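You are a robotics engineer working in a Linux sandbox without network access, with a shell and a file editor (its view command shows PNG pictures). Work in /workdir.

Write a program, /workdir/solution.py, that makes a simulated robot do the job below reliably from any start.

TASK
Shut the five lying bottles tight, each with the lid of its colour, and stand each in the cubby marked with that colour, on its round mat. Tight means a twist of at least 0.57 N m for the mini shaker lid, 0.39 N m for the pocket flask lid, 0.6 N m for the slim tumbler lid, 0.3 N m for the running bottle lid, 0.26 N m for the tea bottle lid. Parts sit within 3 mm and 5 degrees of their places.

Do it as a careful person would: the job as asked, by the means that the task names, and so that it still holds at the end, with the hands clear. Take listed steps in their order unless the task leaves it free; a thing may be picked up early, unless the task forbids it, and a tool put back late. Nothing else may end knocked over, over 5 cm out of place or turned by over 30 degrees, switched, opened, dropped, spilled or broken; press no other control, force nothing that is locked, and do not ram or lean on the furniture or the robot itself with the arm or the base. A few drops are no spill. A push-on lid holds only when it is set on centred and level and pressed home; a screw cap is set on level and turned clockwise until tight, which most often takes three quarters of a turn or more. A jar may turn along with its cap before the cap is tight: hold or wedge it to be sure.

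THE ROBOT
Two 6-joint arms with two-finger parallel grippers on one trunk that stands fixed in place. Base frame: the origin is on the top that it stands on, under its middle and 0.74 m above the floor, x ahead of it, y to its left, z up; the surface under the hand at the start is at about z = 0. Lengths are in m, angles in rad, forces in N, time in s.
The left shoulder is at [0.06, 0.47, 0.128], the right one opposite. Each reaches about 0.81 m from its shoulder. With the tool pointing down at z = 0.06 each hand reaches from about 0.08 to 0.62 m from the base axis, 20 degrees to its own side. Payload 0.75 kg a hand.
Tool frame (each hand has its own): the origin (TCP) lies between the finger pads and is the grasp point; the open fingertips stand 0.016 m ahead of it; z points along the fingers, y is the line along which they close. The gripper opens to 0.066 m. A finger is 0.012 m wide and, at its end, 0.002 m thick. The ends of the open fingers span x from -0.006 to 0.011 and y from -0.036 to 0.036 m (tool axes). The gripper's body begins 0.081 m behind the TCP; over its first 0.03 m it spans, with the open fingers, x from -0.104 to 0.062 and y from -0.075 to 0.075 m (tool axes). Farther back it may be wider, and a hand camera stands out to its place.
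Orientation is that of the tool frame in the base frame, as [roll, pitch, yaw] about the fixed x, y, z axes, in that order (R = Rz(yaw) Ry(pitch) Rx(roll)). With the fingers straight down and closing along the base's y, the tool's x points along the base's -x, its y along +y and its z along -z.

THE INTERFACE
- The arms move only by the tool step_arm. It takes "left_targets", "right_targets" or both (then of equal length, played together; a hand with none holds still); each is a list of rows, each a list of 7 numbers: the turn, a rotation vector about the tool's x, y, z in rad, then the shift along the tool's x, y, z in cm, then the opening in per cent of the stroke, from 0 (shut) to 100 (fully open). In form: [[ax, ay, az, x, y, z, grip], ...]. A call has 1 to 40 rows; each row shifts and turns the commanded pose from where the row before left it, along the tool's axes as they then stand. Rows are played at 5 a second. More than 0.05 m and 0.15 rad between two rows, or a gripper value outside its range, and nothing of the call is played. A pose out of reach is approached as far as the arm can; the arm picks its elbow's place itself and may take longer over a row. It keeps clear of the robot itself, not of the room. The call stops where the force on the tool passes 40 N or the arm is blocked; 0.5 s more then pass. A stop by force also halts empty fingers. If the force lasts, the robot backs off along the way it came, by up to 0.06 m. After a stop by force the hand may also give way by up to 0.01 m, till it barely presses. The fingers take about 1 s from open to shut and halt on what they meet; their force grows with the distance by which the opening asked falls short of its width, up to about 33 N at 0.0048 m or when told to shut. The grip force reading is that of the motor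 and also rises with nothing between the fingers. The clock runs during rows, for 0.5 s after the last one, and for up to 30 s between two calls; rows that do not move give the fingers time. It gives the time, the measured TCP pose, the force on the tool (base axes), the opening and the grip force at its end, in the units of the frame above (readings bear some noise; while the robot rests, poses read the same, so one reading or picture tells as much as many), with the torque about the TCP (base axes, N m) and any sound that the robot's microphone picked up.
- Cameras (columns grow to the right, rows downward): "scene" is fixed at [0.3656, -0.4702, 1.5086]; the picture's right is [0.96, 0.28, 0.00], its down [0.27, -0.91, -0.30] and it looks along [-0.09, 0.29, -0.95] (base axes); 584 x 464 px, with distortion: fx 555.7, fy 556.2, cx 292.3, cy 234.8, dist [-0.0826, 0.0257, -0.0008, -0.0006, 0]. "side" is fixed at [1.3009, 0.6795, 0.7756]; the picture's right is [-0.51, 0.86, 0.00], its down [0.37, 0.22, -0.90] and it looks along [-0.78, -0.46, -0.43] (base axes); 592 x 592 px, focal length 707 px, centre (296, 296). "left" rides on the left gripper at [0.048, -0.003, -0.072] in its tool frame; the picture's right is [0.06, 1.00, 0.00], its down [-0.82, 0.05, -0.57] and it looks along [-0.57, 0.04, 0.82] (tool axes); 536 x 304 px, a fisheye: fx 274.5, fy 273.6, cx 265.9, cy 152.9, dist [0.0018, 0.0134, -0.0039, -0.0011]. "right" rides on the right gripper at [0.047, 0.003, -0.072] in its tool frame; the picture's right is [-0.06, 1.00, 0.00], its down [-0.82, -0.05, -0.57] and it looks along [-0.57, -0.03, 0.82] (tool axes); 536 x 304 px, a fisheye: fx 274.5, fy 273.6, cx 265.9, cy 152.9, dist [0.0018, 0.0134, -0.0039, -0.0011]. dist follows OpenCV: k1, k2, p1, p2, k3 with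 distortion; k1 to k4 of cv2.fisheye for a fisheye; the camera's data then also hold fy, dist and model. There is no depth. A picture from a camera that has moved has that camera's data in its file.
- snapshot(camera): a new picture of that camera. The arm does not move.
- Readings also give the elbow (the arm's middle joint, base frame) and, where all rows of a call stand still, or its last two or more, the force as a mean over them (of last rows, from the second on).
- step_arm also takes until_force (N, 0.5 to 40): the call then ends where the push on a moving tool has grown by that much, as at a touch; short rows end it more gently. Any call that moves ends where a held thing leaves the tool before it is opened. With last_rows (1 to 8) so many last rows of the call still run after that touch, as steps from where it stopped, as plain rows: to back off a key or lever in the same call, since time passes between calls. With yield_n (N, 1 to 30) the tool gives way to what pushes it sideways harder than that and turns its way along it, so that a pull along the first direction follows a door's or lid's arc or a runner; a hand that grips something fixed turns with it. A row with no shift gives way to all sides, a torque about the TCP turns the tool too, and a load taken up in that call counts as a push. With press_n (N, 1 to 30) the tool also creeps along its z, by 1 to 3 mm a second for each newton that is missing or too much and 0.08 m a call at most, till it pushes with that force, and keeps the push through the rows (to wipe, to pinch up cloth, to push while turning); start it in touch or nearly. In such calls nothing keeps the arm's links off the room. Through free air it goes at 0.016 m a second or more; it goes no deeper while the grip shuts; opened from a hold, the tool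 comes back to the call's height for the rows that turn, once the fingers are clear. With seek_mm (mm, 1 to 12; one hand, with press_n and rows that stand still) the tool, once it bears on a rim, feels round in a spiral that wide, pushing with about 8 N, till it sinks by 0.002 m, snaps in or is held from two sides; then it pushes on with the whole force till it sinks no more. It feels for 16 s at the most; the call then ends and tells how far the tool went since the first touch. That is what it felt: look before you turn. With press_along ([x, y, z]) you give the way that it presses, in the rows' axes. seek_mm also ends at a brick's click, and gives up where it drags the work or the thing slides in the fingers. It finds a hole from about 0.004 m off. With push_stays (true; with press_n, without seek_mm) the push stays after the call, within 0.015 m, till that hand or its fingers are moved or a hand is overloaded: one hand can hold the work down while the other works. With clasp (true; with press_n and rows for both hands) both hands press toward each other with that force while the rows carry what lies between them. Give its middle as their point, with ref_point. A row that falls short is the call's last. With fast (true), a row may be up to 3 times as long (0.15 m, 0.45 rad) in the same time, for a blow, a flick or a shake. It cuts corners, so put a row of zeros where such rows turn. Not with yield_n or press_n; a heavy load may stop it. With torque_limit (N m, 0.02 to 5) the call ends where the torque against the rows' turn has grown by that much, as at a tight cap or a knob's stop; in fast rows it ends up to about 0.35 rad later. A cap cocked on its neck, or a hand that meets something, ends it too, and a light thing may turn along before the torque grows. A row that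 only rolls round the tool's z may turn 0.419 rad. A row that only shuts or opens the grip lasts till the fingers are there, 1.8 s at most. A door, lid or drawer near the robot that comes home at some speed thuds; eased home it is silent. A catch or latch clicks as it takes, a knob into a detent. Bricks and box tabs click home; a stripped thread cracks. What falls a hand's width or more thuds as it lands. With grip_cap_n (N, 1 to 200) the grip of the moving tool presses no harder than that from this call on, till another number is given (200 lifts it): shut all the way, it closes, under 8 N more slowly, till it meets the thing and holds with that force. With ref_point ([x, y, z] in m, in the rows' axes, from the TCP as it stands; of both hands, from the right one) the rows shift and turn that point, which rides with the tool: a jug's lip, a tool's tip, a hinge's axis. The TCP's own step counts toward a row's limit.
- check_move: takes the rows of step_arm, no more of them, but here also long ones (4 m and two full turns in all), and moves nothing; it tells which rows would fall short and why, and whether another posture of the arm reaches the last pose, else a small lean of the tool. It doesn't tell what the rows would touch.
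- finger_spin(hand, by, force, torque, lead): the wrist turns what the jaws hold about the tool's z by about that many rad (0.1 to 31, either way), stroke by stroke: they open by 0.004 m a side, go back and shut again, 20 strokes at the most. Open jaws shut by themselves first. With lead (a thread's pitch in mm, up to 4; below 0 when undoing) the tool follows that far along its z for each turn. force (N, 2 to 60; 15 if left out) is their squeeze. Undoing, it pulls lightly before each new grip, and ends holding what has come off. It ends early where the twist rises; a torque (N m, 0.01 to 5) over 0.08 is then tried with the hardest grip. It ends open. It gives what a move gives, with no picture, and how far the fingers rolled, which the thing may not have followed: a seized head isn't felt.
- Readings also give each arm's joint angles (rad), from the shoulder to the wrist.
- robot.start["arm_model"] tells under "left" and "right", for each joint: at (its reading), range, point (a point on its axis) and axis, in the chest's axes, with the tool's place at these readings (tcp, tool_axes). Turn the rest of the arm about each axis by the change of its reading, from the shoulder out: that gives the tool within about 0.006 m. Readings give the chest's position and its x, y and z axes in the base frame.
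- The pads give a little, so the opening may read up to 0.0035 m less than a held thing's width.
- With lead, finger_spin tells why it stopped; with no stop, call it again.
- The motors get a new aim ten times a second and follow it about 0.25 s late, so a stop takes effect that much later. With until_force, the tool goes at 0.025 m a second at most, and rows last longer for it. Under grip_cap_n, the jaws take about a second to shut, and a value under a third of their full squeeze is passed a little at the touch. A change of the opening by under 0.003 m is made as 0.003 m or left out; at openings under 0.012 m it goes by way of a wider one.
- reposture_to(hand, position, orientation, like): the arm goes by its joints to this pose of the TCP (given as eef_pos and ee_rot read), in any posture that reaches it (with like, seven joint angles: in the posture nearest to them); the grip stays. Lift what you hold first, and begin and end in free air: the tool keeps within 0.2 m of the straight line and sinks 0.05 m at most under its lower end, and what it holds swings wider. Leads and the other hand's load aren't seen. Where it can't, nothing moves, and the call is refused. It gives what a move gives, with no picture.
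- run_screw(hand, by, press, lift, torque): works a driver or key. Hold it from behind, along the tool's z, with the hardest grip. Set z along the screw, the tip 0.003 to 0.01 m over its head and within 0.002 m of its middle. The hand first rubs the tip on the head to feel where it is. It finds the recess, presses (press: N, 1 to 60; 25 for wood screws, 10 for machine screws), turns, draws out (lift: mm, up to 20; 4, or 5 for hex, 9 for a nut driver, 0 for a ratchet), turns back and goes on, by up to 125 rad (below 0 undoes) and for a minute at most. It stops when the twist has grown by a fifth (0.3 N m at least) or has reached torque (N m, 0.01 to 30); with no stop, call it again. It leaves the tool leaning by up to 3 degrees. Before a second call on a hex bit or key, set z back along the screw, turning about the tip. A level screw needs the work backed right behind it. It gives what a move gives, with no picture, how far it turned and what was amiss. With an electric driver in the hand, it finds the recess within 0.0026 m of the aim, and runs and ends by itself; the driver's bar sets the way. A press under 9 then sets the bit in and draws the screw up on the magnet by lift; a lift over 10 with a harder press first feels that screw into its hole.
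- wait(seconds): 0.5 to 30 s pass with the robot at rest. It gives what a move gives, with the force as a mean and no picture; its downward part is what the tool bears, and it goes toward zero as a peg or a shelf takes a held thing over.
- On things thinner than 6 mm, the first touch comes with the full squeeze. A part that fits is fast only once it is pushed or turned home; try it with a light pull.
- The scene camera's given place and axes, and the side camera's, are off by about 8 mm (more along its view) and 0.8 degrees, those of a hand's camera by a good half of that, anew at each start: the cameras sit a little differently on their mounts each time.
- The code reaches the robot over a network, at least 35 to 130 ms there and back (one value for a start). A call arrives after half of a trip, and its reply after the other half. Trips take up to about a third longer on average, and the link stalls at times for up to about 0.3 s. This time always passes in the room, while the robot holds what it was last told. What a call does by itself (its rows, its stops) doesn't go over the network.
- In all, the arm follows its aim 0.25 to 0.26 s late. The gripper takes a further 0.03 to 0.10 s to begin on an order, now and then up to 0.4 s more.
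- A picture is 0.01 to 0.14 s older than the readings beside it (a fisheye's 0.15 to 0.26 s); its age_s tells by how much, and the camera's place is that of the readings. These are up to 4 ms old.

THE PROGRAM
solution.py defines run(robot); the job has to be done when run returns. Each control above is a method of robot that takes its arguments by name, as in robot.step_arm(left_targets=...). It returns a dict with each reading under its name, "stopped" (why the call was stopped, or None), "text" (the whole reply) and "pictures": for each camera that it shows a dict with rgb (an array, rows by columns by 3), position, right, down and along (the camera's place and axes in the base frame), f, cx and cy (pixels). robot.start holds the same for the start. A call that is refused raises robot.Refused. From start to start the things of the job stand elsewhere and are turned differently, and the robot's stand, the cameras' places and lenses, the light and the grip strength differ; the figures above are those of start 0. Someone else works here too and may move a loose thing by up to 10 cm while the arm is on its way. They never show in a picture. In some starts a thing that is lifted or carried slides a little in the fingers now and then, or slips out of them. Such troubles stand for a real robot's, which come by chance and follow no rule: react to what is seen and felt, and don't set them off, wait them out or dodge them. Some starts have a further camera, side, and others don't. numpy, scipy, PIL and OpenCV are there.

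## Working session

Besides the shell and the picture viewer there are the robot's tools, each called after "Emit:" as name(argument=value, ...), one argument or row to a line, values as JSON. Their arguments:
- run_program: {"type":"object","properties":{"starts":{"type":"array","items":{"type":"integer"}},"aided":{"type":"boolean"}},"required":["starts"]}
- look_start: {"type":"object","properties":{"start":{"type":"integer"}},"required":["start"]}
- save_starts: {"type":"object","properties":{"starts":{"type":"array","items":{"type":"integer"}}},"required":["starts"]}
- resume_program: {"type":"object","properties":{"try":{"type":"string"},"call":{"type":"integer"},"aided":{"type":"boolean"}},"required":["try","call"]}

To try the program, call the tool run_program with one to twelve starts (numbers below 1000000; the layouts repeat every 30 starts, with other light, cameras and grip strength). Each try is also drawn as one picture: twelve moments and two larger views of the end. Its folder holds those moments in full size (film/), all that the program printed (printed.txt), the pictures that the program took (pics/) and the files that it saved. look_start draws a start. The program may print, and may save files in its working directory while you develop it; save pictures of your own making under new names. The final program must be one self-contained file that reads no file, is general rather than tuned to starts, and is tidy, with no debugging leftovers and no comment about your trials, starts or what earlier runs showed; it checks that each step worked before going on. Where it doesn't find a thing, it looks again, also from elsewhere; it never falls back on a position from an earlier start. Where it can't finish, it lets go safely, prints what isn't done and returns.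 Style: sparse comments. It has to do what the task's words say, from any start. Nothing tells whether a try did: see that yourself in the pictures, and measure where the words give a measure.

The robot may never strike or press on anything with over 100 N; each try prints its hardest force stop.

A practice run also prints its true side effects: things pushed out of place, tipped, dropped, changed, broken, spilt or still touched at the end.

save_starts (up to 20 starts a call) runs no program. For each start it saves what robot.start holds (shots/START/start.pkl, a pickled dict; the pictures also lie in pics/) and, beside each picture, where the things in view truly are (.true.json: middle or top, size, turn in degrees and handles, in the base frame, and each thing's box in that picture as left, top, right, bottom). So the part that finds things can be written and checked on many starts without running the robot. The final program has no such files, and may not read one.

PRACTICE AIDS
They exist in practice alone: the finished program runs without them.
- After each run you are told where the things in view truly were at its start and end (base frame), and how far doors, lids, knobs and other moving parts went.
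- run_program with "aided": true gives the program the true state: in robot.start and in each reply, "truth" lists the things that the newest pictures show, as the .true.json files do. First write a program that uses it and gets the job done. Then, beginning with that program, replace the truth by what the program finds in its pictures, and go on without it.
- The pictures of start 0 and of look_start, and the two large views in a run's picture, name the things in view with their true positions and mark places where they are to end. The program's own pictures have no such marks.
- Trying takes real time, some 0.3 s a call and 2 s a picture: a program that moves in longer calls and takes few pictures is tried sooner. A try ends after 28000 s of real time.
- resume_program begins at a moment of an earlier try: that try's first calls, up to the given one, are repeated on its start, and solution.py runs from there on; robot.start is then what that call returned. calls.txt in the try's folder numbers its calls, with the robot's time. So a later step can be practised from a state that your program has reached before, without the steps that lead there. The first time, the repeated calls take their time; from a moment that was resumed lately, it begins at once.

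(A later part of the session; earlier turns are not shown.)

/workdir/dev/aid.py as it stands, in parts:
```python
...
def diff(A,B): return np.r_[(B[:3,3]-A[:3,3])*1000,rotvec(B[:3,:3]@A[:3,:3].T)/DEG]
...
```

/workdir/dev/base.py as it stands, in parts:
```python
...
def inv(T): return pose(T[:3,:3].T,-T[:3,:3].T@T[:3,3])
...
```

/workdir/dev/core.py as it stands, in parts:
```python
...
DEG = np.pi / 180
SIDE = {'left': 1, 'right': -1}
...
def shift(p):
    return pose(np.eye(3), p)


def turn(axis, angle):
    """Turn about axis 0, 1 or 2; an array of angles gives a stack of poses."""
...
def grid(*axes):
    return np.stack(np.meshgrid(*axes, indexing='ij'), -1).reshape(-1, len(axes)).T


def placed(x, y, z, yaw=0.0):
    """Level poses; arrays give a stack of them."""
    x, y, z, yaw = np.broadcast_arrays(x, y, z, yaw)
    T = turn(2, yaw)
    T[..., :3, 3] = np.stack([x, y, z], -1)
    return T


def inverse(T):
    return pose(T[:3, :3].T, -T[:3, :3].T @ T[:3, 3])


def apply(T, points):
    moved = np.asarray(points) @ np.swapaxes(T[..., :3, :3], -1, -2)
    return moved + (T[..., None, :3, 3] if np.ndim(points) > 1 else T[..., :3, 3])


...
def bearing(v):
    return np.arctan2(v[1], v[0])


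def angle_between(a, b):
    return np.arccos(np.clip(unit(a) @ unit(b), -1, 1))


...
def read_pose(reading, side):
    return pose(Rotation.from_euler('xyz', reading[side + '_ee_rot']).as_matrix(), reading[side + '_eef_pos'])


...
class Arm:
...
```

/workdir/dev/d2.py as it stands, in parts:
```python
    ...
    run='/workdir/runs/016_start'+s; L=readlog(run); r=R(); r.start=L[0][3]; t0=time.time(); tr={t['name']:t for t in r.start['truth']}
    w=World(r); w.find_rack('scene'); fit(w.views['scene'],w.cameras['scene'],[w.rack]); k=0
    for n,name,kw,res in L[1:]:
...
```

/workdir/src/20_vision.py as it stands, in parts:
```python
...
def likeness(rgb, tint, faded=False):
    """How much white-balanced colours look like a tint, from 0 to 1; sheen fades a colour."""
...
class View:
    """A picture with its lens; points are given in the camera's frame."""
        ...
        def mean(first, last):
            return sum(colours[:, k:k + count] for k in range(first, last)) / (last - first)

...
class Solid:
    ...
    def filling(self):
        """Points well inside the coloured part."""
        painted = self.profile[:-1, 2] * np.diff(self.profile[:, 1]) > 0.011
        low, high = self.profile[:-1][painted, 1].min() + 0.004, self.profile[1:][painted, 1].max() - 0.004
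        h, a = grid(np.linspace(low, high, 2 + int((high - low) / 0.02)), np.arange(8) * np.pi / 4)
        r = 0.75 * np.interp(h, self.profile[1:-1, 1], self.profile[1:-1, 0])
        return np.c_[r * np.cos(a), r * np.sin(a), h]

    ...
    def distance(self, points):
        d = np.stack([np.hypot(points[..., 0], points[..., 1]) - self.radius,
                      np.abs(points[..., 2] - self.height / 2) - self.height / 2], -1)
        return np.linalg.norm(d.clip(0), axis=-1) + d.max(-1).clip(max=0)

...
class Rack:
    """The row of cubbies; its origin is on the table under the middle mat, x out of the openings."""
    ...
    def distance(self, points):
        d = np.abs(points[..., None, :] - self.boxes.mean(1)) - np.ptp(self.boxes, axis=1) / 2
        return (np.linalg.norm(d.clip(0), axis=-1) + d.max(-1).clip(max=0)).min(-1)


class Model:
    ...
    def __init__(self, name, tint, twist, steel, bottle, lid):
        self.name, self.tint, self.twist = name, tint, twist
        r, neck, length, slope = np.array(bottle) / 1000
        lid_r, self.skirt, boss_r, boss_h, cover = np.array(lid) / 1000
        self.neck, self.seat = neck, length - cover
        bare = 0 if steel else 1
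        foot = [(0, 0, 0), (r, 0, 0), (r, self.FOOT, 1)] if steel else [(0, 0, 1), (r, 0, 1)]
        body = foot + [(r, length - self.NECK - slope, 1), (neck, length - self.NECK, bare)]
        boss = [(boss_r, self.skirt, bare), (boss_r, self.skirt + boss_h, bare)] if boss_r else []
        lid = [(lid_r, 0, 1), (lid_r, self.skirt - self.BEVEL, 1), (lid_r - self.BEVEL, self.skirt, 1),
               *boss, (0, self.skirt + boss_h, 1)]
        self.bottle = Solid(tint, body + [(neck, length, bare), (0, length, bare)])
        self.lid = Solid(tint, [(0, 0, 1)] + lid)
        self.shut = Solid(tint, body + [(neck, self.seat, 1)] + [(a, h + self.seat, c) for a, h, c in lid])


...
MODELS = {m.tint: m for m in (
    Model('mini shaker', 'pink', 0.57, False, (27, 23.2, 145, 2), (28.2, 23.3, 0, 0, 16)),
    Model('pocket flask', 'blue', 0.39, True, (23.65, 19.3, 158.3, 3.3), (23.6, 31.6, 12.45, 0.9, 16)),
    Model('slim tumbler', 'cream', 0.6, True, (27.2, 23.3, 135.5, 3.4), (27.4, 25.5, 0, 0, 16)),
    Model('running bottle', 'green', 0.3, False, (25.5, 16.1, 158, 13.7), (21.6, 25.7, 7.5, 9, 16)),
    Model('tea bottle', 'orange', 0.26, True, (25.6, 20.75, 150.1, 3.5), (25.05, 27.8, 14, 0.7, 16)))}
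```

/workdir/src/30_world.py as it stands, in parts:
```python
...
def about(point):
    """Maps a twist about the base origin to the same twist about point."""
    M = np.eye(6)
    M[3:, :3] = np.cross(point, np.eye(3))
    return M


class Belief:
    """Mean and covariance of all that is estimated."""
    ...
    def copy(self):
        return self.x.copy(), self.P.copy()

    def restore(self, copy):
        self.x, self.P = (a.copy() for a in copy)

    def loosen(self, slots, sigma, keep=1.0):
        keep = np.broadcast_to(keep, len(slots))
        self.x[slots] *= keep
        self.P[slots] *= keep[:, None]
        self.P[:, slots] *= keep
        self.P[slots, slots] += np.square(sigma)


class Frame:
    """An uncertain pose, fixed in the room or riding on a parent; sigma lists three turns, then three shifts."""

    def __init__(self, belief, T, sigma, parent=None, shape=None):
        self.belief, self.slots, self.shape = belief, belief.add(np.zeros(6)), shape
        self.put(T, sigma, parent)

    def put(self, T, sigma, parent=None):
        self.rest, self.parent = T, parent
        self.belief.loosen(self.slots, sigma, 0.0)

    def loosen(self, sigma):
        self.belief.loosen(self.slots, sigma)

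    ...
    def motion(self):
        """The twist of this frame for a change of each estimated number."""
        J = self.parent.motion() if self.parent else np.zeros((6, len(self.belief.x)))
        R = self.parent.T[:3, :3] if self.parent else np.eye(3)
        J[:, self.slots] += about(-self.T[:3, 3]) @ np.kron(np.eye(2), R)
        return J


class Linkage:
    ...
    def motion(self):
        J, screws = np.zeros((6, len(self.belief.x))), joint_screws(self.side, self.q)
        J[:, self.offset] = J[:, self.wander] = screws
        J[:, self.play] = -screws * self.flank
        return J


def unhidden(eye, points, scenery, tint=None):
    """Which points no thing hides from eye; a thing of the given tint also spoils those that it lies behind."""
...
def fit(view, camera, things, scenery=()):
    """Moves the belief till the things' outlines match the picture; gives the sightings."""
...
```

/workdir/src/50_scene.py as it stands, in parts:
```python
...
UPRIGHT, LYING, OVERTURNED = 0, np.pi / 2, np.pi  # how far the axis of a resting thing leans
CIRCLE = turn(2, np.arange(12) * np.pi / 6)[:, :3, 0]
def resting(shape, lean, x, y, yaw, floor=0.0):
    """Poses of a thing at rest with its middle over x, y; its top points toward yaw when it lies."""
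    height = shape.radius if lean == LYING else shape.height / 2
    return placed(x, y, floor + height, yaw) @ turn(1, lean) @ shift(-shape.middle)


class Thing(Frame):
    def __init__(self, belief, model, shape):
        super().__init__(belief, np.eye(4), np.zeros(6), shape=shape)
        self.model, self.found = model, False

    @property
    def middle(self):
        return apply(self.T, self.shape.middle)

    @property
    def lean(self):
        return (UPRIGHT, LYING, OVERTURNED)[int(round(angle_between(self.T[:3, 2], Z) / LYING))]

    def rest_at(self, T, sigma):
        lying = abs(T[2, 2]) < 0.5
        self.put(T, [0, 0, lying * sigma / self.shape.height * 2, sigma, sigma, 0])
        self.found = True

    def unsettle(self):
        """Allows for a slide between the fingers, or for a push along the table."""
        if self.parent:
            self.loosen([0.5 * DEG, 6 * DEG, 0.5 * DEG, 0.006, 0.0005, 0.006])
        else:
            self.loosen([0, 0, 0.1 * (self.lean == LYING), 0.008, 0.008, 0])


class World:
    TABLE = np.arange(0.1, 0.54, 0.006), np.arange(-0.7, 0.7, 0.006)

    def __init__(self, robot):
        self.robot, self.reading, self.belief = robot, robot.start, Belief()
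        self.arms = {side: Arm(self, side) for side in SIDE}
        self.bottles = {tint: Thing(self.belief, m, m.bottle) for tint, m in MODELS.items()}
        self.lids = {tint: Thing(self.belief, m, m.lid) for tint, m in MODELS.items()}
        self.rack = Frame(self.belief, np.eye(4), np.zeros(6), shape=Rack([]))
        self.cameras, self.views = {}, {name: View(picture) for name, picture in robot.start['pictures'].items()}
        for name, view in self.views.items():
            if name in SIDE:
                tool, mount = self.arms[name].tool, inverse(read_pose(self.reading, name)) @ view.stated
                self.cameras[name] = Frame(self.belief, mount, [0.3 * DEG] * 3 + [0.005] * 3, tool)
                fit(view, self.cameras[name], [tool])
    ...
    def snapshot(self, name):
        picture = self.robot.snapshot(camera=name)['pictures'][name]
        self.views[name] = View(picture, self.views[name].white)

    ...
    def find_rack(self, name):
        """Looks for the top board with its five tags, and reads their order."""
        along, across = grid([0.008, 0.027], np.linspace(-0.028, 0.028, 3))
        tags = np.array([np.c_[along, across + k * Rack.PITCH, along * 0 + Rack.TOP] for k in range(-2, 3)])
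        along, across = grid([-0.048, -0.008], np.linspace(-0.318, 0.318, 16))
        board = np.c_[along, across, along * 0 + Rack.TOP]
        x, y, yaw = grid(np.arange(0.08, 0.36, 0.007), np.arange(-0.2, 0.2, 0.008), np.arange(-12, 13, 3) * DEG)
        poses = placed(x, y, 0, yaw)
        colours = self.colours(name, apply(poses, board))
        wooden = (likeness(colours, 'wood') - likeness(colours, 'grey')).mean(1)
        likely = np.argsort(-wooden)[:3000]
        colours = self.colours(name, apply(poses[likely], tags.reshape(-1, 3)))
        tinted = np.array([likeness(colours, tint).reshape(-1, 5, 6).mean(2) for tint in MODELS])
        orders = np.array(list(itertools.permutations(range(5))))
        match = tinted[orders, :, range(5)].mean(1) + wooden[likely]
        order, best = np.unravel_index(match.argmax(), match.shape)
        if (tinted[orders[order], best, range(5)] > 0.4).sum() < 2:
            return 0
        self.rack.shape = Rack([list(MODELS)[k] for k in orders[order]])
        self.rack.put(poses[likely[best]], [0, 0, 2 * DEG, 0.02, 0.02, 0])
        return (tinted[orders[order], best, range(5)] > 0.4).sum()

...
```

```bash
cd /workdir; cat dev/show.py dev/aid.py dev/ex2.py dev/base.py dev/build.py; ls runs/016_start2; cd dev; time OMP_NUM_THREADS=1 python3 d2.py 2,4
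```

```text
from mont import *
import sys
run=sys.argv[1]; want=list(map(int,sys.argv[2].split(','))); cols=int(sys.argv[3]) if len(sys.argv)>3 else 3; sc=float(sys.argv[4]) if len(sys.argv)>4 else 1
P=[(n,c,p) for n,c,p in pics('/workdir/runs/'+run) if n in want]
import os
ims=[]
for n,c,p in P:
    f='/workdir/runs/%s/dbg_%03d.png'%(run,n)
    im=cv2.resize(p['rgb'],None,fx=sc,fy=sc,interpolation=cv2.INTER_CUBIC)
    f='/workdir/runs/%s/dbg_%03d.npy'%(run,n)
    if os.path.exists(f) and len(sys.argv)<=5:
        for x,y,k in np.load(f): cv2.circle(im,(int((x+.5)*sc),int((y+.5)*sc)),1,[(90,90,255),(0,255,0),(255,0,0)][int(k)],-1)
    ims.append(im)
montage(ims,cols,'/workdir/pics/m.png',['%d %s'%(n,c) for n,c,p in P])
"""dev world initialised from the truth"""
from core import *
from base import Log
import pickle
np.set_printoptions(precision=2,suppress=True,linewidth=200)
COL={m.name:t for t,m in MODELS.items()}
def truth_frame(t):
    c=np.array(t['centre'],float)
    if 'lid' in t['name']: return MODELS[COL[t['name'][:-4]]].lid,shift([c[0],c[1],t['foot_top_z'][0]])
    b=MODELS[COL[t['name']]].bottle; T=turn(2,(t['yaw']-90)*DEG)@turn(1,t['tilt']*DEG)
    return b,shift(c-T[:3,2]*b.height/2)@T
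def diff(A,B): return np.r_[(B[:3,3]-A[:3,3])*1000,rotvec(B[:3,:3]@A[:3,:3].T)/DEG]
class Aid:
    def __init__(s,robot,rx,ry):
        s.robot=Log(robot); st=s.reading=robot.start; B=s.belief=Belief(); s.arms={h:Arm(s,h) for h in SIDE}; s.cams={}; s.white={}; s.things={}
        for t in st.get('truth',[]):
            sh,T=truth_frame(t); s.things[t['name']]=Frame(B,T,[0,0,.01*('lid' not in t['name']),.0005,.0005,0],shape=sh)
        s.rack=Frame(B,shift([rx,ry,0]),[0,0,.002,.001,.001,0],shape=Rack(['blue','green','orange','pink','cream']))
        for c,p in st['pictures'].items():
            v=View(p); s.white[c]=v.white
            if c in SIDE:
                tool=s.arms[c].tool; s.cams[c]=Frame(B,inverse(read_pose(st,c))@v.stated,[.3*DEG]*3+[.005]*3,tool); S,B.P=fit(v,s.cams[c],[tool])
            else: s.cams[c]=Frame(B,v.stated,[.6*DEG]*3+[.008]*3)
            S,B.P=fit(v,s.cams[c],[s.rack,*s.things.values()])
    def look(s,c,only=None):
        r=s.robot.snapshot(camera=c); s.truth={t['name']:t for t in r.get('truth',[])}; v=View(r['pictures'][c],s.white[c])
        T0=s.cams[c].T; S,s.belief.P=fit(v,s.cams[c],only or [s.rack,*s.things.values()])
        print(s.robot.n,'look',c,'innov',diff(T0,s.cams[c].T),' '.join('%s%s:%d/%d'%(getattr(t.shape,'tint','rack')[:2],'L'*int(getattr(t.shape,'height',1)<.05),x.support,x.against) for t,x in S.items() if x.support+x.against>8))
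        if S: np.save('dbg_%03d.npy'%s.robot.n,np.vstack([np.c_[x.pixels,np.where(x.sure<.3,0,1+(np.abs(x.miss)>1))] for x in S.values()]))
        return S
    def space(s,arm,ignore=()):
        o=s.arms[OTHER[arm.side]]
        return Space(arm.side,arm.width,s.rack,[(t.T,t.shape) for t in s.things.values() if t is not arm.load and t not in ignore],o.spheres(),arm.load and (arm.load.local,arm.load.shape))
    def save(s):
        r=s.robot; s.robot=None; pickle.dump(s,open('w_%03d.pkl'%r.n,'wb')); s.robot=r; print('saved',r.n)
    def tr(s,*names):
        r=s.robot.snapshot(camera='side'); s.truth={t['name']:t for t in r.get('truth',[])}
        return [(t['centre'],t['yaw'],t['tilt'],t['foot_top_z'],{k:v for k,v in t.items() if k not in ('name','centre','yaw','tilt','foot_top_z','size','box')}) for n in names for t in [s.truth.get(n)] if t]
def resume(robot,run,n):
    w=pickle.load(open('/workdir/runs/%s/w_%03d.pkl'%(run,n),'rb')); w.robot=Log(robot); w.robot.n=n; return w
from aid import *
def grid(*axes): return np.stack(np.meshgrid(*axes,indexing='ij'),-1).reshape(-1,len(axes)).T
def upright(x,y,heading,z=0):
    T=turn(2,heading); T[...,0,3],T[...,1,3],T[...,2,3]=x,y,z; return T
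def top_spin(T):
    up=T[:3,:3].T@Z; return np.arctan2(-up[1],-up[0])
DOWN=aim([0,0,0],0,np.pi/2)
def close_on(w,a,thing,G,back=.06):
    a.travel(thing.T@G@shift(-Z*back),.015); w.look(a.side)
    a.glide(thing.T@G@shift(-Z*.035)); w.look(a.side); a.settle(thing.T@G@shift(-Z*.035),.0015)
    a.glide(thing.T@G,.04); w.look(a.side); a.settle(thing.T@G,.001); print('at grasp',diff(thing.T@G,a.T))
    a.grip(0,4); print('width',a.width,w.reading[a.side+'_gripper_force'])
    L=inverse(a.T)@thing.T; thing.put(L,[.7*DEG]*3+[.0015]*3,a.tool); a.load=thing
    return L
def station(w,H,S,b,lid,m):
    s=SIDE[S.side]; others=[(t.T,t.shape) for t in w.things.values() if t not in (b,lid)]; best=[]
    x,y,hd=grid(np.arange(.31,.43,.01),np.arange(-.02,.13,.01)*s,np.arange(70,151,10)*s*DEG)
    sp=Space(S.side,.066,w.rack,others)
    xs,ys=x[::9],y[::9]
    qs=solve_joints(S.side,np.array([upright(xs,ys,a*DEG+0*xs,z)@DOWN for a in (-90,-45,0,45,90) for z in (m.seat+m.skirt,m.bottle.height+m.skirt+.012)]))
    gs=np.repeat(np.where(qs[...,2]>.6,sp.gap(qs),-1).min(0),9)
    for p in (3,10):
        G=aim([0,0,m.bottle.height-.055],0,p*DEG); sp=Space(H.side,.066,w.rack,others,None,(inverse(G),b.shape))
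        q=solve_joints(H.side,upright(x,y,hd)@G); gh=np.where((q[:,2]>.6)&(q[:,4]>.4),sp.gap(q,True),-1)
        sc=np.minimum(gs,gh); k=sc.argmax(); best.append((sc[k],p,(x[k],y[k],hd[k]),gs[k],gh[k],q[k]))
    best.sort(key=lambda r:-r[0]); print(best); return best[0][1:3]
def prepare(w,tint,hs):
    m=MODELS[tint]; b=w.things[m.name]; lid=w.things[m.name+' lid']; H=w.arms[hs]; S=w.arms[OTHER[hs]]; s=SIDE[S.side]
    p,g=station(w,H,S,b,lid,m)
    Ll=close_on(w,S,lid,shift(Z*(m.skirt-.002))@turn(2,-30*s*DEG-np.arctan2(lid.T[1,0],lid.T[0,0]))@DOWN,.05)
    S.glide(shift(Z*.04)@S.T); w.look(S.side,[lid]); print('lid in hand',diff(Ll,lid.local),w.tr(m.name+' lid'))
    S.travel(upright(.38,.25*s,0,.2)@DOWN,.015)
    L=close_on(w,H,b,aim([0,0,m.bottle.height-.055],top_spin(b.T),p*DEG))
    H.glide(shift(Z*.05)@H.T); w.look(hs,[b]); print('in hand change',diff(L,b.local))
    def target(z):
        T=inverse(b.local); hd=T[:3,2]; return shift([g[0],g[1],z])@turn(2,g[2]-np.arctan2(hd[1],hd[0]))@T
    H.travel(target(.04),.012); w.look(hs); print('in hand change',diff(L,b.local))
    H.glide(target(.008)); H.settle(target(.008),.002)
    for z in (.003,0,-.002,-.004):
        H.glide(target(z)); print('z',z,'bottom',b.T[2,3]*1000,'F',H.force)
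    w.look(hs); print(b.T[:3,3],b.T[:3,2],w.tr(m.name))
    def over(z,a,off=(0,0)):
        T=inverse(lid.local); x=T[:3,0]; return shift([b.T[0,3]+off[0],b.T[1,3]+off[1],0]+b.T[:3,2]*b.shape.height+Z*z)@turn(2,a+np.pi-np.arctan2(x[1],x[0]))@T
    a=g[2]-s*np.pi/2
    S.travel(over(.015,a,.035*np.array([np.cos(a),np.sin(a)])*0+[0,.04*s]),.008); w.look(S.side); w.look(H.side)
    S.glide(over(.008,a)); w.look(S.side); w.look(H.side); S.settle(over(.006,a)); w.look(S.side); w.look(H.side)
    print('lid vs neck',diff(b.T@shift(Z*b.shape.height),lid.T),w.tr(m.name,m.name+' lid')); w.save()
    return m,b,lid,H,S
def calib(w):
    for h in SIDE:
        a=w.arms[h]; s=SIDE[h]
        for T in (aim([.38,.15*s,.25],-30*s*DEG,90*DEG),aim([.40,.35*s,.25],0,105*DEG)):
            a.travel(T); w.look(h)
def lower(w,m,b,lid,H,S,zs):
    T0=S.T; z0=(inverse(b.T)@lid.T)[2,3]-b.shape.height
    for z in zs:
        S.glide(shift(Z*(z-z0))@T0); r=diff(b.T@shift(Z*b.shape.height),lid.T); print('z',z,'rim',r[:5],'F',S.force,H.force,w.tr(m.name+' lid'))
        if r[2]/1000-z>.005: break
import numpy as np, pickle, time, os
from scipy.spatial.transform import Rotation as Rot
np.set_printoptions(precision=4, suppress=True, linewidth=200)
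SIDE={'left':1,'right':-1}
LO=np.array([-3.054,-1.815,0.035,-3.054,-1.832,-3.054]); HI=np.array([3.054,1.221,3.106,3.054,2.199,3.054])
def rx(a): c,s=np.cos(a),np.sin(a); return np.array([[1,0,0],[0,c,-s],[0,s,c]])
def ry(a): c,s=np.cos(a),np.sin(a); return np.array([[c,0,s],[0,1,0],[-s,0,c]])
def rz(a): c,s=np.cos(a),np.sin(a); return np.array([[c,-s,0],[s,c,0],[0,0,1]])
def pose(R,p): T=np.eye(4); T[:3,:3]=R; T[:3,3]=p; return T
def inv(T): return pose(T[:3,:3].T,-T[:3,:3].T@T[:3,3])
def logR(R): return Rot.from_matrix(R).as_rotvec()
def expR(v): return Rot.from_rotvec(v).as_matrix()
def frames(h,q):
    s=-SIDE[h]; sh=np.array([0.06,0.47*SIDE[h],0.128])
    R1=rz(s*q[0]); R2=R1@ry(q[1]); el=sh+R2@[0.05955,0,0.3]; R3=R2@ry(q[2]); R4=R3@rz(s*q[3]); w=el+R3[:,2]*0.3
    R5=R4@ry(q[4]); R6=R5@rz(s*q[5])
    return [pose(R1,sh),pose(R2,sh),pose(R3,el),pose(R4,el),pose(R5,w),pose(R6,w+R6[:,2]*0.1997)]
def fk(h,q): return frames(h,q)[-1]
def ik(h,T):
    s=-SIDE[h]; w=T[:3,3]-T[:3,2]*0.1997-[0.06,0.47*SIDE[h],0.128]
    a=np.arctan2(w[1],w[0]); r=np.hypot(w[0],w[1]); d=np.hypot(r,w[2]); L=np.hypot(.3,.05955); o=np.arctan2(.05955,.3)
    if d>L+.3-1e-4: return []
    b=np.arctan2(r,w[2])-np.arccos((L*L+d*d-.09)/(2*L*d)); q2=b-o; q3=np.arccos((d*d-L*L-.09)/(2*L*.3))+o
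    M=(rz(a)@ry(q2+q3)).T@T[:3,:3]; out=[]
    for sg in (1,-1):
        q5=sg*np.arccos(np.clip(M[2,2],-1,1)); q4=np.arctan2(sg*M[1,2],sg*M[0,2]); q6=np.arctan2(sg*M[2,1],-sg*M[2,0])
        q=np.array([s*a,q2,q3,s*q4,q5,s*q6])
        if (q>LO).all() and (q<HI).all(): out.append(q)
    return out
def tool(p,yaw=0,pitch=90,roll=0):
    """pointing toward yaw, pitched down by pitch; roll 0: camera underneath / behind"""
    return pose(rz(np.radians(yaw))@ry(np.radians(90+pitch))@rz(np.radians(roll)),p)
class Log:
    def __init__(s,robot):
        s.r=robot; s.start=robot.start; s.Refused=robot.Refused; s.f=open('log.pkl','wb'); s.n=0; s.last=robot.start; s.put('start',{},robot.start)
    def put(s,name,kw,res):
        pickle.dump((s.n,name,kw,res),s.f); s.f.flush()
    def __getattr__(s,name):
        def f(**kw):
            res=getattr(s.r,name)(**kw); s.n+=1; s.put(name,kw,res)
            if 'clock' in res: s.last=res
            return res
        return f
def readlog(path):
    out=[]
    with open(path+'/log.pkl','rb') as f:
        while True:
            try: out.append(pickle.load(f))
            except EOFError: return out
def meas(r,h): return pose(Rot.from_euler('xyz',r[h+'_ee_rot']).as_matrix(),r[h+'_eef_pos'])
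def joints(r,h): return np.delete(np.array(r[h+'_joint angles']),2)
def rows(A,B,g,step=0.03,turn=0.12):
    d=B[:3,3]-A[:3,3]; w=logR(A[:3,:3].T@B[:3,:3]); n=int(max(1,np.ceil(np.linalg.norm(d)/step),np.ceil(np.linalg.norm(w)/turn)))
    return [list(w/n)+list((A[:3,:3]@expR(w*i/n)).T@d/n*100)+[g] for i in range(n)]
def err(A,B): return np.r_[(B[:3,3]-A[:3,3])*1000,np.degrees(logR(B[:3,:3]@A[:3,:3].T))]
class Arm:
    def __init__(s,robot,h): s.r=robot; s.h=h; s.cmd=meas(robot.start,h); s.g=100
    @property
    def T(s): return meas(s.r.last,s.h)
    @property
    def q(s): return joints(s.r.last,s.h)
    def play(s,R,**kw):
        for i in range(0,len(R),40):
            r=s.r.step_arm(**{s.h+'_targets':R[i:i+40]},**kw)
            if r['stopped']: print('STOP',r['stopped']); break
        return r
    def line(s,T,step=0.03,rest=0,**kw):
        r=s.play(rows(s.cmd,T,s.g,step)+[[0]*6+[s.g]]*rest,**kw); s.cmd=T.copy(); return r
    def jmove(s,T):
        q0=ik(s.h,s.cmd); q0=min(q0,key=lambda q:np.abs(q-s.q).sum()); q1=min(ik(s.h,T),key=lambda q:np.abs(q-q0).sum())
        n=int(np.ceil(np.abs(q1-q0).max()/0.08))+1; R=[]
        for i in range(1,n+1):
            B=fk(s.h,q0+(q1-q0)*i/n); R+=rows(s.cmd,B,s.g,0.048,0.148); s.cmd=B
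        return s.play(R+[[0]*6+[s.g]]*2)
    def grip(s,g,n=2,**kw): s.g=g; return s.play([[0]*6+[g]]*n,**kw)
    def snap(s): return s.r.snapshot(camera=s.h)
    def rep(s,tag=''):
        r=s.r.last; print(s.r.n,tag,s.h,'t',r['clock'],'err',err(s.cmd,s.T).round(1),'F',r[s.h+'_contact_force'],'w',r[s.h+'_width'],'q',s.q.round(2))
import glob,sys
src=''.join(open(f).read() for f in sorted(glob.glob('/workdir/src/*.py'))).rstrip()+'\n'
open('/workdir/dev/core.py','w').write(src)
if len(sys.argv)>1 and sys.argv[1]=='final': open('/workdir/solution.py','w').write(src)
calls.txt
dbg_003.npy
dbg_005.npy
dbg_007.npy
dbg_010.npy
dbg_012.npy
film
film.png
log.pkl
pics
printed.txt
solution.py
2 3 scene med [-1.6  5.1] max 215.0 ['piL MISSING', 'crL MISSING', 'grL MISSING', 'orL MISSING', 'blL 215mm 90deg']  13s
2 5 left med [-0.8  4.1] max 215.0 ['orL MISSING', 'blL 215mm 90deg', 'grL 38mm 90deg']  15s
2 7 left med [ 0.6 -0.5] max 214.7 ['blL 215mm 90deg']  16s
2 10 right med [ 1.4 -0. ] max 214.5 ['blL 214mm 90deg']  16s
2 12 right med [2.3 0.4] max 214.4 ['blL 214mm 90deg'] [217.2  -1.4] 17s
4 3 scene med [-49.7   1.9] max 8.6 ['blL MISSING', 'grL 5mm 90deg']  10s
4 5 left med [-41.4   0. ] max 4.6 ['blL MISSING', 'grL 5mm 90deg']  10s
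4 7 left med [-33.1  -6.4] max 6.8 ['blL MISSING', 'grL 4mm 90deg']  11s
4 10 right med [-26.5  -3.2] max 6.2 ['grL 5mm 90deg']  12s
4 12 right med [-21.    3.7] max 11.5 ['grL 12mm 90deg'] [200.4  50.7] 13s
real	0m30.239s
user	0m27.992s
sys	0m2.005s
```

```bash
cd /workdir/dev; cat mont.py; python3 show.py 016_start2 3 1 2; cp ../pics/m.png ../pics/m1.png; python3 show.py 016_start4 3 1 2
```

```text
import sys; sys.path.insert(0,'/workdir/dev')
from base import *
import cv2
def montage(ims,cols,path,labels=None,scale=1):
    if scale!=1: ims=[cv2.resize(i,None,fx=scale,fy=scale,interpolation=cv2.INTER_AREA if scale<1 else cv2.INTER_CUBIC) for i in ims]
    h=max(i.shape[0] for i in ims); w=max(i.shape[1] for i in ims); n=(len(ims)+cols-1)//cols
    o=np.zeros((n*h,cols*w,3),np.uint8)
    for k,i in enumerate(ims):
        y,x=k//cols*h,k%cols*w; o[y:y+i.shape[0],x:x+i.shape[1]]=i
        if labels: cv2.putText(o,str(labels[k]),(x+4,y+16),0,0.5,(255,255,0),1)
    cv2.imwrite(path,o[...,::-1])
def pics(run,cam=None):
    return [(n,c,p) for n,name,kw,res in readlog(run) for c,p in res.get('pictures',{}).items() if cam is None or c in cam]
```

View /workdir/pics/m1.png

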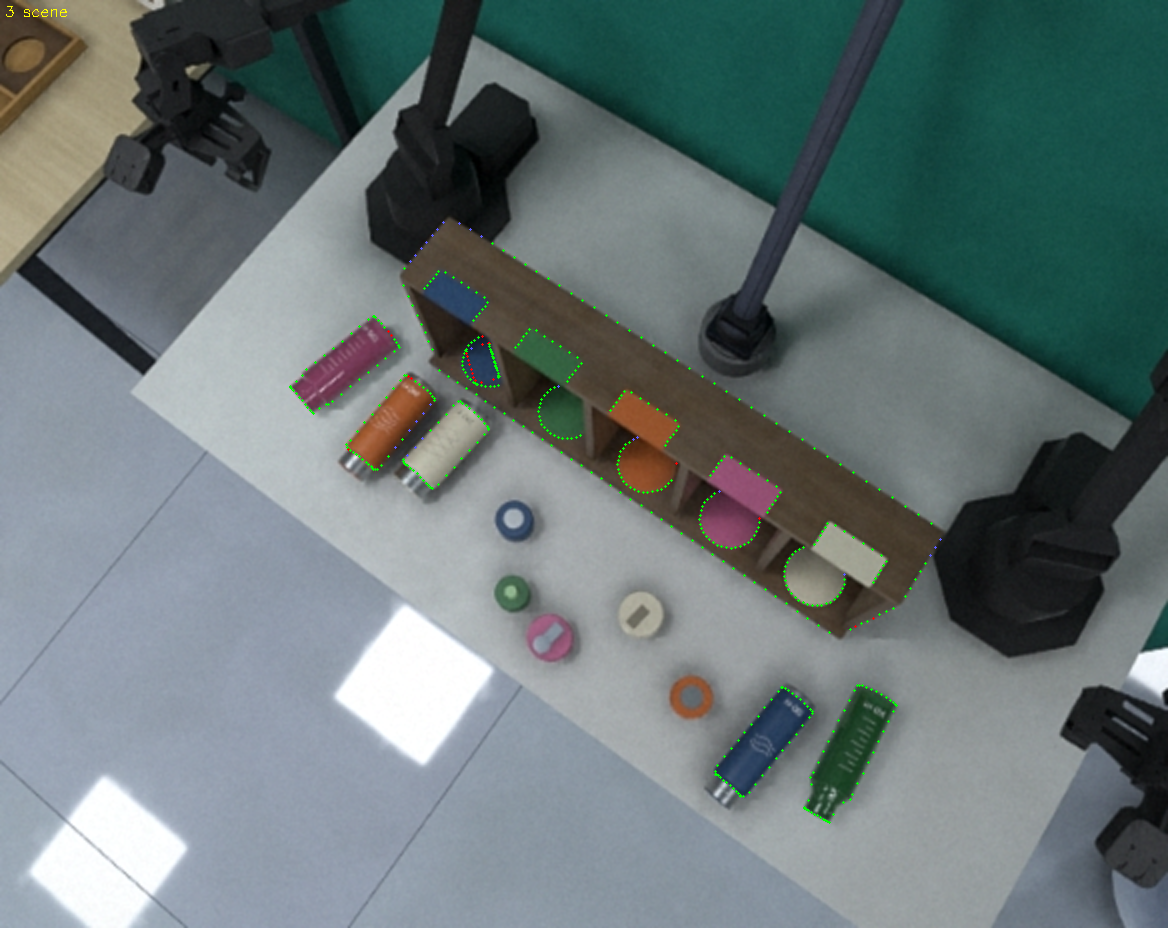

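View /workdir/pics/m.png

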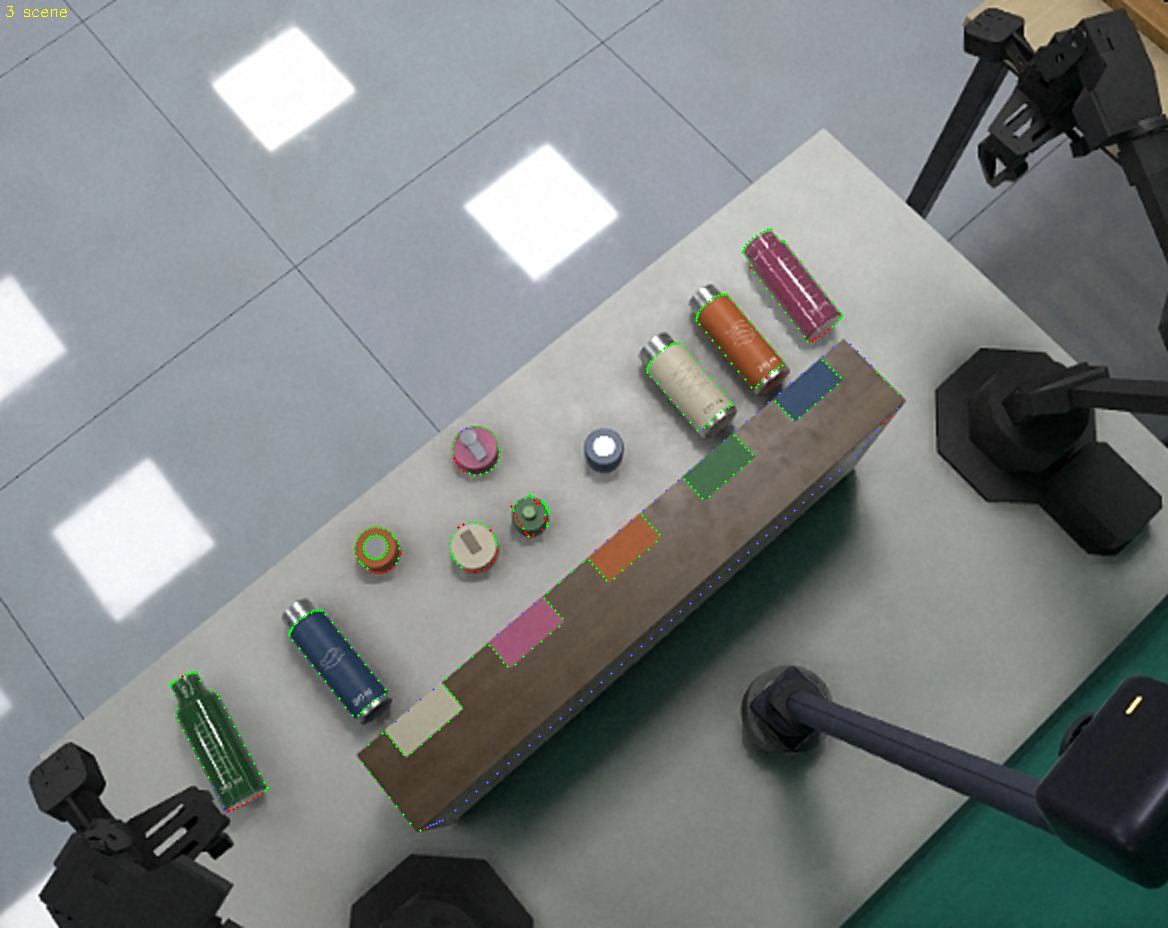

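```bash
cd /workdir; python3 - <<'EOF'
import re
p='src/30_world.py'; s=open(p).read()
s=s.replace('''        self.P[slots, slots] += np.square(sigma)

''','''        self.P[slots, slots] += np.square(sigma)

    def learn(self, J, miss, sigma, gate=np.inf):
        """Takes in a measurement, unless it lies more than gate deviations off."""
        trust = np.linalg.inv(J @ self.P @ J.T + np.eye(len(J)) * np.square(sigma))
        if miss @ trust @ miss < gate ** 2:
            gain = self.P @ J.T @ trust
            self.x, self.P = self.x + gain @ miss, self.P - gain @ J @ self.P

''')
open(p,'w').write(s)
p='src/50_scene.py'; s=open(p).read()
a=s.index('class Thing(Frame):'); b=s.index('    @property\n    def wanted')
s=s[:a]+'''class Thing(Frame):
    def __init__(self, belief, model, shape, lean):
        super().__init__(belief, resting(shape, lean, 0, 0, 0), np.zeros(6), shape=shape)
        self.model, self.found, self.facing = model, False, 0

    @property
    def middle(self):
        return apply(self.T, self.shape.middle)

    @property
    def lean(self):
        return (UPRIGHT, LYING, OVERTURNED)[int(round(angle_between(self.T[:3, 2], Z) / LYING))]

    def rest_at(self, T, sigma):
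        self.put(T, [0, 0, 0.1 * (abs(T[2, 2]) < 0.5), sigma, sigma, 0])
        self.found = True

    def unsettle(self, by=0.008):
        """Allows for a slide between the fingers, or for a push along the table."""
        if self.parent:
            self.loosen(by * np.array([1, 12, 1, 0.75, 0.06, 0.75]))
        else:
            self.loosen(by * np.array([0, 0, 12 * (self.lean == LYING), 1, 1, 0]))


class World:
    TABLE = np.arange(0.1, 0.54, 0.006), np.arange(-0.7, 0.7, 0.006)

    def __init__(self, robot):
        self.robot, self.reading, self.belief = robot, robot.start, Belief()
        self.arms = {side: Arm(self, side) for side in SIDE}
        self.bottles = {tint: Thing(self.belief, m, m.bottle, LYING) for tint, m in MODELS.items()}
        self.lids = {tint: Thing(self.belief, m, m.lid, UPRIGHT) for tint, m in MODELS.items()}
        self.rack = Frame(self.belief, np.eye(4), np.zeros(6), shape=Rack([]))
        self.cameras, self.views = {}, {name: View(picture) for name, picture in robot.start['pictures'].items()}
        for name, view in self.views.items():
            if name in SIDE:
                tool, mount = self.arms[name].tool, inverse(read_pose(self.reading, name)) @ view.stated
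                self.cameras[name] = Frame(self.belief, mount, [0.3 * DEG] * 3 + [0.005] * 3, tool)
                fit(view, self.cameras[name], [tool])
            else:
                pivot = Frame(self.belief, shift(0.35 * X), [0.5 * DEG] * 3 + [0.02, 0.02, 0.012])
                self.cameras[name] = Frame(self.belief, inverse(pivot.T) @ view.stated, np.zeros(6), pivot)

'''+s[b:]
a=s.index('        self.rack.put(poses[likely[best]]')
s=s[:a]+'''        self.rack.put(poses[likely[best]], [0, 0, 2 * DEG, 0.1, 0.1, 0])
        self.align(name, self.rack, self.rack.T[:3, 3])
        fit(self.views[name], self.cameras[name], [self.rack])
        self.rack.loosen([0, 0, 0.3 * DEG, 0.005, 0.005, 0])
        return True

    def sight_line(self, name, thing):
        """Two directions across the line of sight to a thing, and how it moves along them with the belief."""
        camera, middle = self.cameras[name], apply(thing.T, thing.shape.middle)
        across = np.linalg.svd([middle - camera.T[:3, 3]])[2][1:]
        return across, across @ (about(middle) @ (thing.motion() - camera.motion()))[3:]

    def align(self, name, thing, point):
        """Takes in that the middle of a thing shows roughly where point does."""
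        across, J = self.sight_line(name, thing)
        self.belief.learn(J, across @ (point - apply(thing.T, thing.shape.middle)), 0.004, 4)

    def guesses(self, name, thing, lean, least=0.3):
        """Resting poses in which the thing would cover patches of its colour, the likeliest first."""
        shape, eye = thing.shape, self.cameras[name].T[:3, 3]
        scenery = [(t.T, t.shape) for t in self.things if t is not thing] + [(self.rack.T, self.rack.shape)]

        def cover(poses, filling):
            points = apply(poses, filling)
            colours = self.colours(name, points)
            tinted = likeness(colours, shape.tint)
            tinted[tinted > 0] *= unhidden(eye, points[tinted > 0], scenery, shape.tint)
            return (tinted - likeness(colours, 'grey') / 2).mean(1)

        x, y = grid(*self.TABLE)
        spots = apply(inverse(self.rack.T), np.c_[x, y, 0 * x + Rack.FLOOR])
        x, y = (a[self.rack.shape.distance(spots) > 0.01] for a in (x, y))
        patch = cover(placed(*apply(resting(shape, lean, x, y, 0), shape.middle).T), 0.017 * CIRCLE)
        likely = np.argsort(-patch)[:300]
        k, yaw = grid(likely[patch[likely] > 0.1], np.arange(0, np.pi, 7.5 * DEG) if lean == LYING else [0.0])
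        x, y = x[k.astype(int)], y[k.astype(int)]
        poses = resting(shape, lean, x, y, yaw)
        scores = cover(poses, shape.filling() - Z * (shape.filling()[:, 2].mean() - shape.height / 2))
        for _ in range(2):
            if not len(scores) or scores.max() < least:
                return
            best = scores.argmax()
            scores[np.hypot(x - x[best], y - y[best]) < 0.03 + shape.height / 2] = 0
            yield poses[best] @ shift(Z * (shape.height / 2 - shape.filling()[:, 2].mean()))

    def stripes(self, name, thing, T):
        """How much the picture is striped lengthwise, like bare steel, where the bottle's neck would be."""
        eye = apply(inverse(T), self.cameras[name].T[:3, 3])
        h, a = grid(thing.shape.height - np.array([0.003, 0.006, 0.009]), bearing(eye) + np.linspace(-1, 1, 9))
        points = apply(T, np.c_[thing.model.neck * np.cos(a), thing.model.neck * np.sin(a), h])
        bright = self.colours(name, points).max(-1)
        free = unhidden(self.cameras[name].T[:3, 3], points, [(t.T, t.shape) for t in self.scenery if t is not thing])
        return np.abs(np.diff(bright.reshape(3, 9), 2).mean(0)).mean() if free.all() and bright.min() > 0 else 0

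    def reverse(self, thing):
        """The pose of a lying thing with its coloured part in the same place, but end for end."""
        painted = thing.shape.profile[np.r_[0, thing.shape.profile[:-1, 2]] + thing.shape.profile[:, 2] > 0, 1]
        return thing.T @ shift(Z * (painted.min() + painted.max())) @ turn(1, np.pi)

    def set_at(self, name, thing, T):
        thing.rest_at(T, 0.1)
        self.align(name, thing, thing.middle)

    def trial(self, name, thing, place):
        """How well a thing fits the picture after place() has set it somewhere, and its pose; nothing changes."""
        saved = self.belief.copy(), thing.rest, thing.parent, thing.found
        usual = thing.lean
        place()
        seen = fit(self.views[name], self.cameras[name], [thing], self.scenery).get(thing)
        score, T = 0, thing.T
        if seen and seen.support > max(9, 0.3 * seen.count, 2 * seen.against):
            score = (seen.support - seen.against) * (1 if thing.lean == usual else 0.6)
        self.belief.restore(saved[0])
        thing.rest, thing.parent, thing.found = saved[1:]
        return score

    def find(self, name, thing, least=0):
        """Sets a thing where the newest picture shows it best, if that scores more than least."""
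        options = [thing.unsettle] * thing.found
        if not thing.parent:
            for lean in (UPRIGHT, LYING):
                for T in self.guesses(name, thing, lean):
                    ways = [T, T @ shift(Z * 2 * thing.shape.filling()[:, 2].mean()) @ turn(1, np.pi)]
                    options += [lambda T=T: self.set_at(name, thing, T) for T in ways[:1 + (lean == LYING)]]
        scores = [self.trial(name, thing, place) for place in options]
        if max(scores, default=0) <= least:
            return False
        options[int(np.argmax(scores))]()
        thing.facing *= thing.found and not np.argmax(scores)
        return True

    def check_facing(self, name, bottle):
        """A steel bottle's colour ends alike at foot and neck, so the neck's shine tells which is which."""
        T = self.reverse(bottle)
        weight = 1 / np.linalg.norm(bottle.middle - self.cameras[name].T[:3, 3])
        bottle.facing += weight * (self.stripes(name, bottle, bottle.T) - self.stripes(name, bottle, T))
        if bottle.facing < 0:
            bottle.facing = -bottle.facing
            self.set_at(name, bottle, T)
            fit(self.views[name], self.cameras[name], [bottle], self.scenery)

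    def study(self, name):
        """Corrects the belief by the newest picture, and searches it for what is not where it was."""
        view, camera = self.views[name], self.cameras[name]
        known = self.scenery if name in SIDE else [t for t in self.things if not t.parent]
        loose = [t for t in self.things if not t.parent]
        for thing in sorted(loose, key=lambda t: angle_between(t.middle - camera.T[:3, 3], camera.T[:3, 2])):
            J = self.sight_line(name, thing)[1]
            if name not in SIDE:
                thing.unsettle(0.003)
            elif np.trace(J @ self.belief.P @ J.T) > 0.011 ** 2:
                for T in itertools.islice(self.guesses(name, thing, thing.lean, 0.65), 1):
                    self.align(name, thing, apply(T, thing.shape.middle))
        before = self.belief.copy()
        seen = fit(view, camera, known, self.scenery)
        doubtful = [t for t in self.things if t in seen and seen[t].against > 4 + 0.4 * seen[t].support]
        if doubtful:
            self.belief.restore(before)
            fit(view, camera, [t for t in known if t not in doubtful], self.scenery)
        for thing in self.wanted:
            old = seen[thing] if thing in doubtful else None
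            if old or not thing.found:
                if self.find(name, thing, max(0, old.support - old.against + 5) if old else 0):
                    seen.update(fit(view, camera, [thing], self.scenery))
                elif old and old.against > max(2 * old.support, 0.4 * old.count) and not thing.parent:
                    thing.found = False
        for thing in self.things:
            if thing in seen and not thing.parent:
                if thing.model.steel and thing.shape is thing.model.bottle and thing.lean == LYING:
                    self.check_facing(name, thing)
                if name not in SIDE:
                    thing.unsettle(0.003)
        return seen

    def look(self, name):
        self.snapshot(name)
        return self.study(name)
'''
s=s.replace('''sum() < 2:
            return 0''','''sum() < 2:
            return False''')
open(p,'w').write(s)
p='src/20_vision.py'; s=open(p).read()
s=s.replace("self.name, self.tint, self.twist = name, tint, twist","self.name, self.tint, self.twist, self.steel = name, tint, twist, steel")
open(p,'w').write(s)
EOF
python3 dev/build.py; cd dev; sed -i "s/w.find_rack('scene'); fit(w.views\['scene'\],w.cameras\['scene'\],\[w.rack\]);/w.find_rack('scene');/" d2.py
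(OMP_NUM_THREADS=1 python3 d2.py 1,2,3,4,6,9 > /tmp/a.txt 2>&1 & OMP_NUM_THREADS=1 python3 d2.py 13,17,20,26,28,39 > /tmp/b.txt 2>&1; wait); cat /tmp/a.txt /tmp/b.txt
```

```text
1 3 scene med [5.4 8.6] max 5.4 []  6s
1 12 right med [ 3.6 -2.9] max 5.0 [] [218.   -1.8] 10s
2 3 scene med [-23.6  21.4] max 5.1 []  7s
2 12 right med [ 7.7 -3. ] max 5.8 [] [221.9  -4.2] 10s
3 3 scene med [ 5.5 -1.1] max 7.7 []  6s
3 12 right med [-2.6 -1.2] max 4.7 [] [211.5  -2.9] 10s
4 3 scene med [-32.   11.6] max 7.7 ['blL MISSING']  6s
4 5 left med [-1.3  8.5] max 6.0 ['blL MISSING']  7s
4 7 left med [1.1 2.5] max 5.1 ['blL MISSING']  8s
4 12 right med [0.5 2.9] max 4.7 [] [213.4  53.7] 11s
6 3 scene med [-24.2  -2.2] max 4.7 []  7s
6 12 right med [-5.7 -1.4] max 6.5 [] [158.2  -1.9] 11s
9 3 scene med [ 29.2 -15.8] max 5.2 ['blL MISSING']  6s
9 5 left med [7.8 4.8] max 5.2 ['blL MISSING']  8s
9 7 left med [9.8 5.1] max 7.6 ['blL MISSING']  8s
9 12 right med [5.3 2.9] max 4.8 [] [230.9  49.4] 10s
13 3 scene med [-7.5 -0.9] max 5.2 ['blL MISSING']  6s
13 5 left med [-6.3 -2.8] max 6.7 ['blL MISSING']  8s
13 12 right med [-1.8 -3. ] max 4.7 [] [212.7  -2. ] 11s
17 3 scene med [-3.3  9.6] max 5.0 []  6s
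17 12 right med [6.8 0.7] max 5.0 [] [221.9  51.3] 9s
20 3 scene med [8. 2.] max 10.4 ['blL MISSING']  6s
20 5 left med [-1.3  7.8] max 6.6 ['blL MISSING']  8s
20 7 left med [6.5 6.9] max 5.0 ['blL MISSING']  9s
20 12 right med [ 2.7 -0.1] max 5.6 [] [168.6  -6.3] 12s
26 3 scene med [-4. 30.] max 4.7 []  6s
26 12 right med [ 7.7 -3.4] max 4.8 [] [222.6  44.1] 10s
28 3 scene med [ 2.5 14.3] max 11.3 []  7s
28 12 right med [ 3.7 -0.3] max 4.7 [] [218.1  -3.3] 11s
39 3 scene med [ 3.1 15.6] max 4.7 []  6s
39 12 right med [4.9 4. ] max 5.0 [] [219.7  53.2] 10s
```

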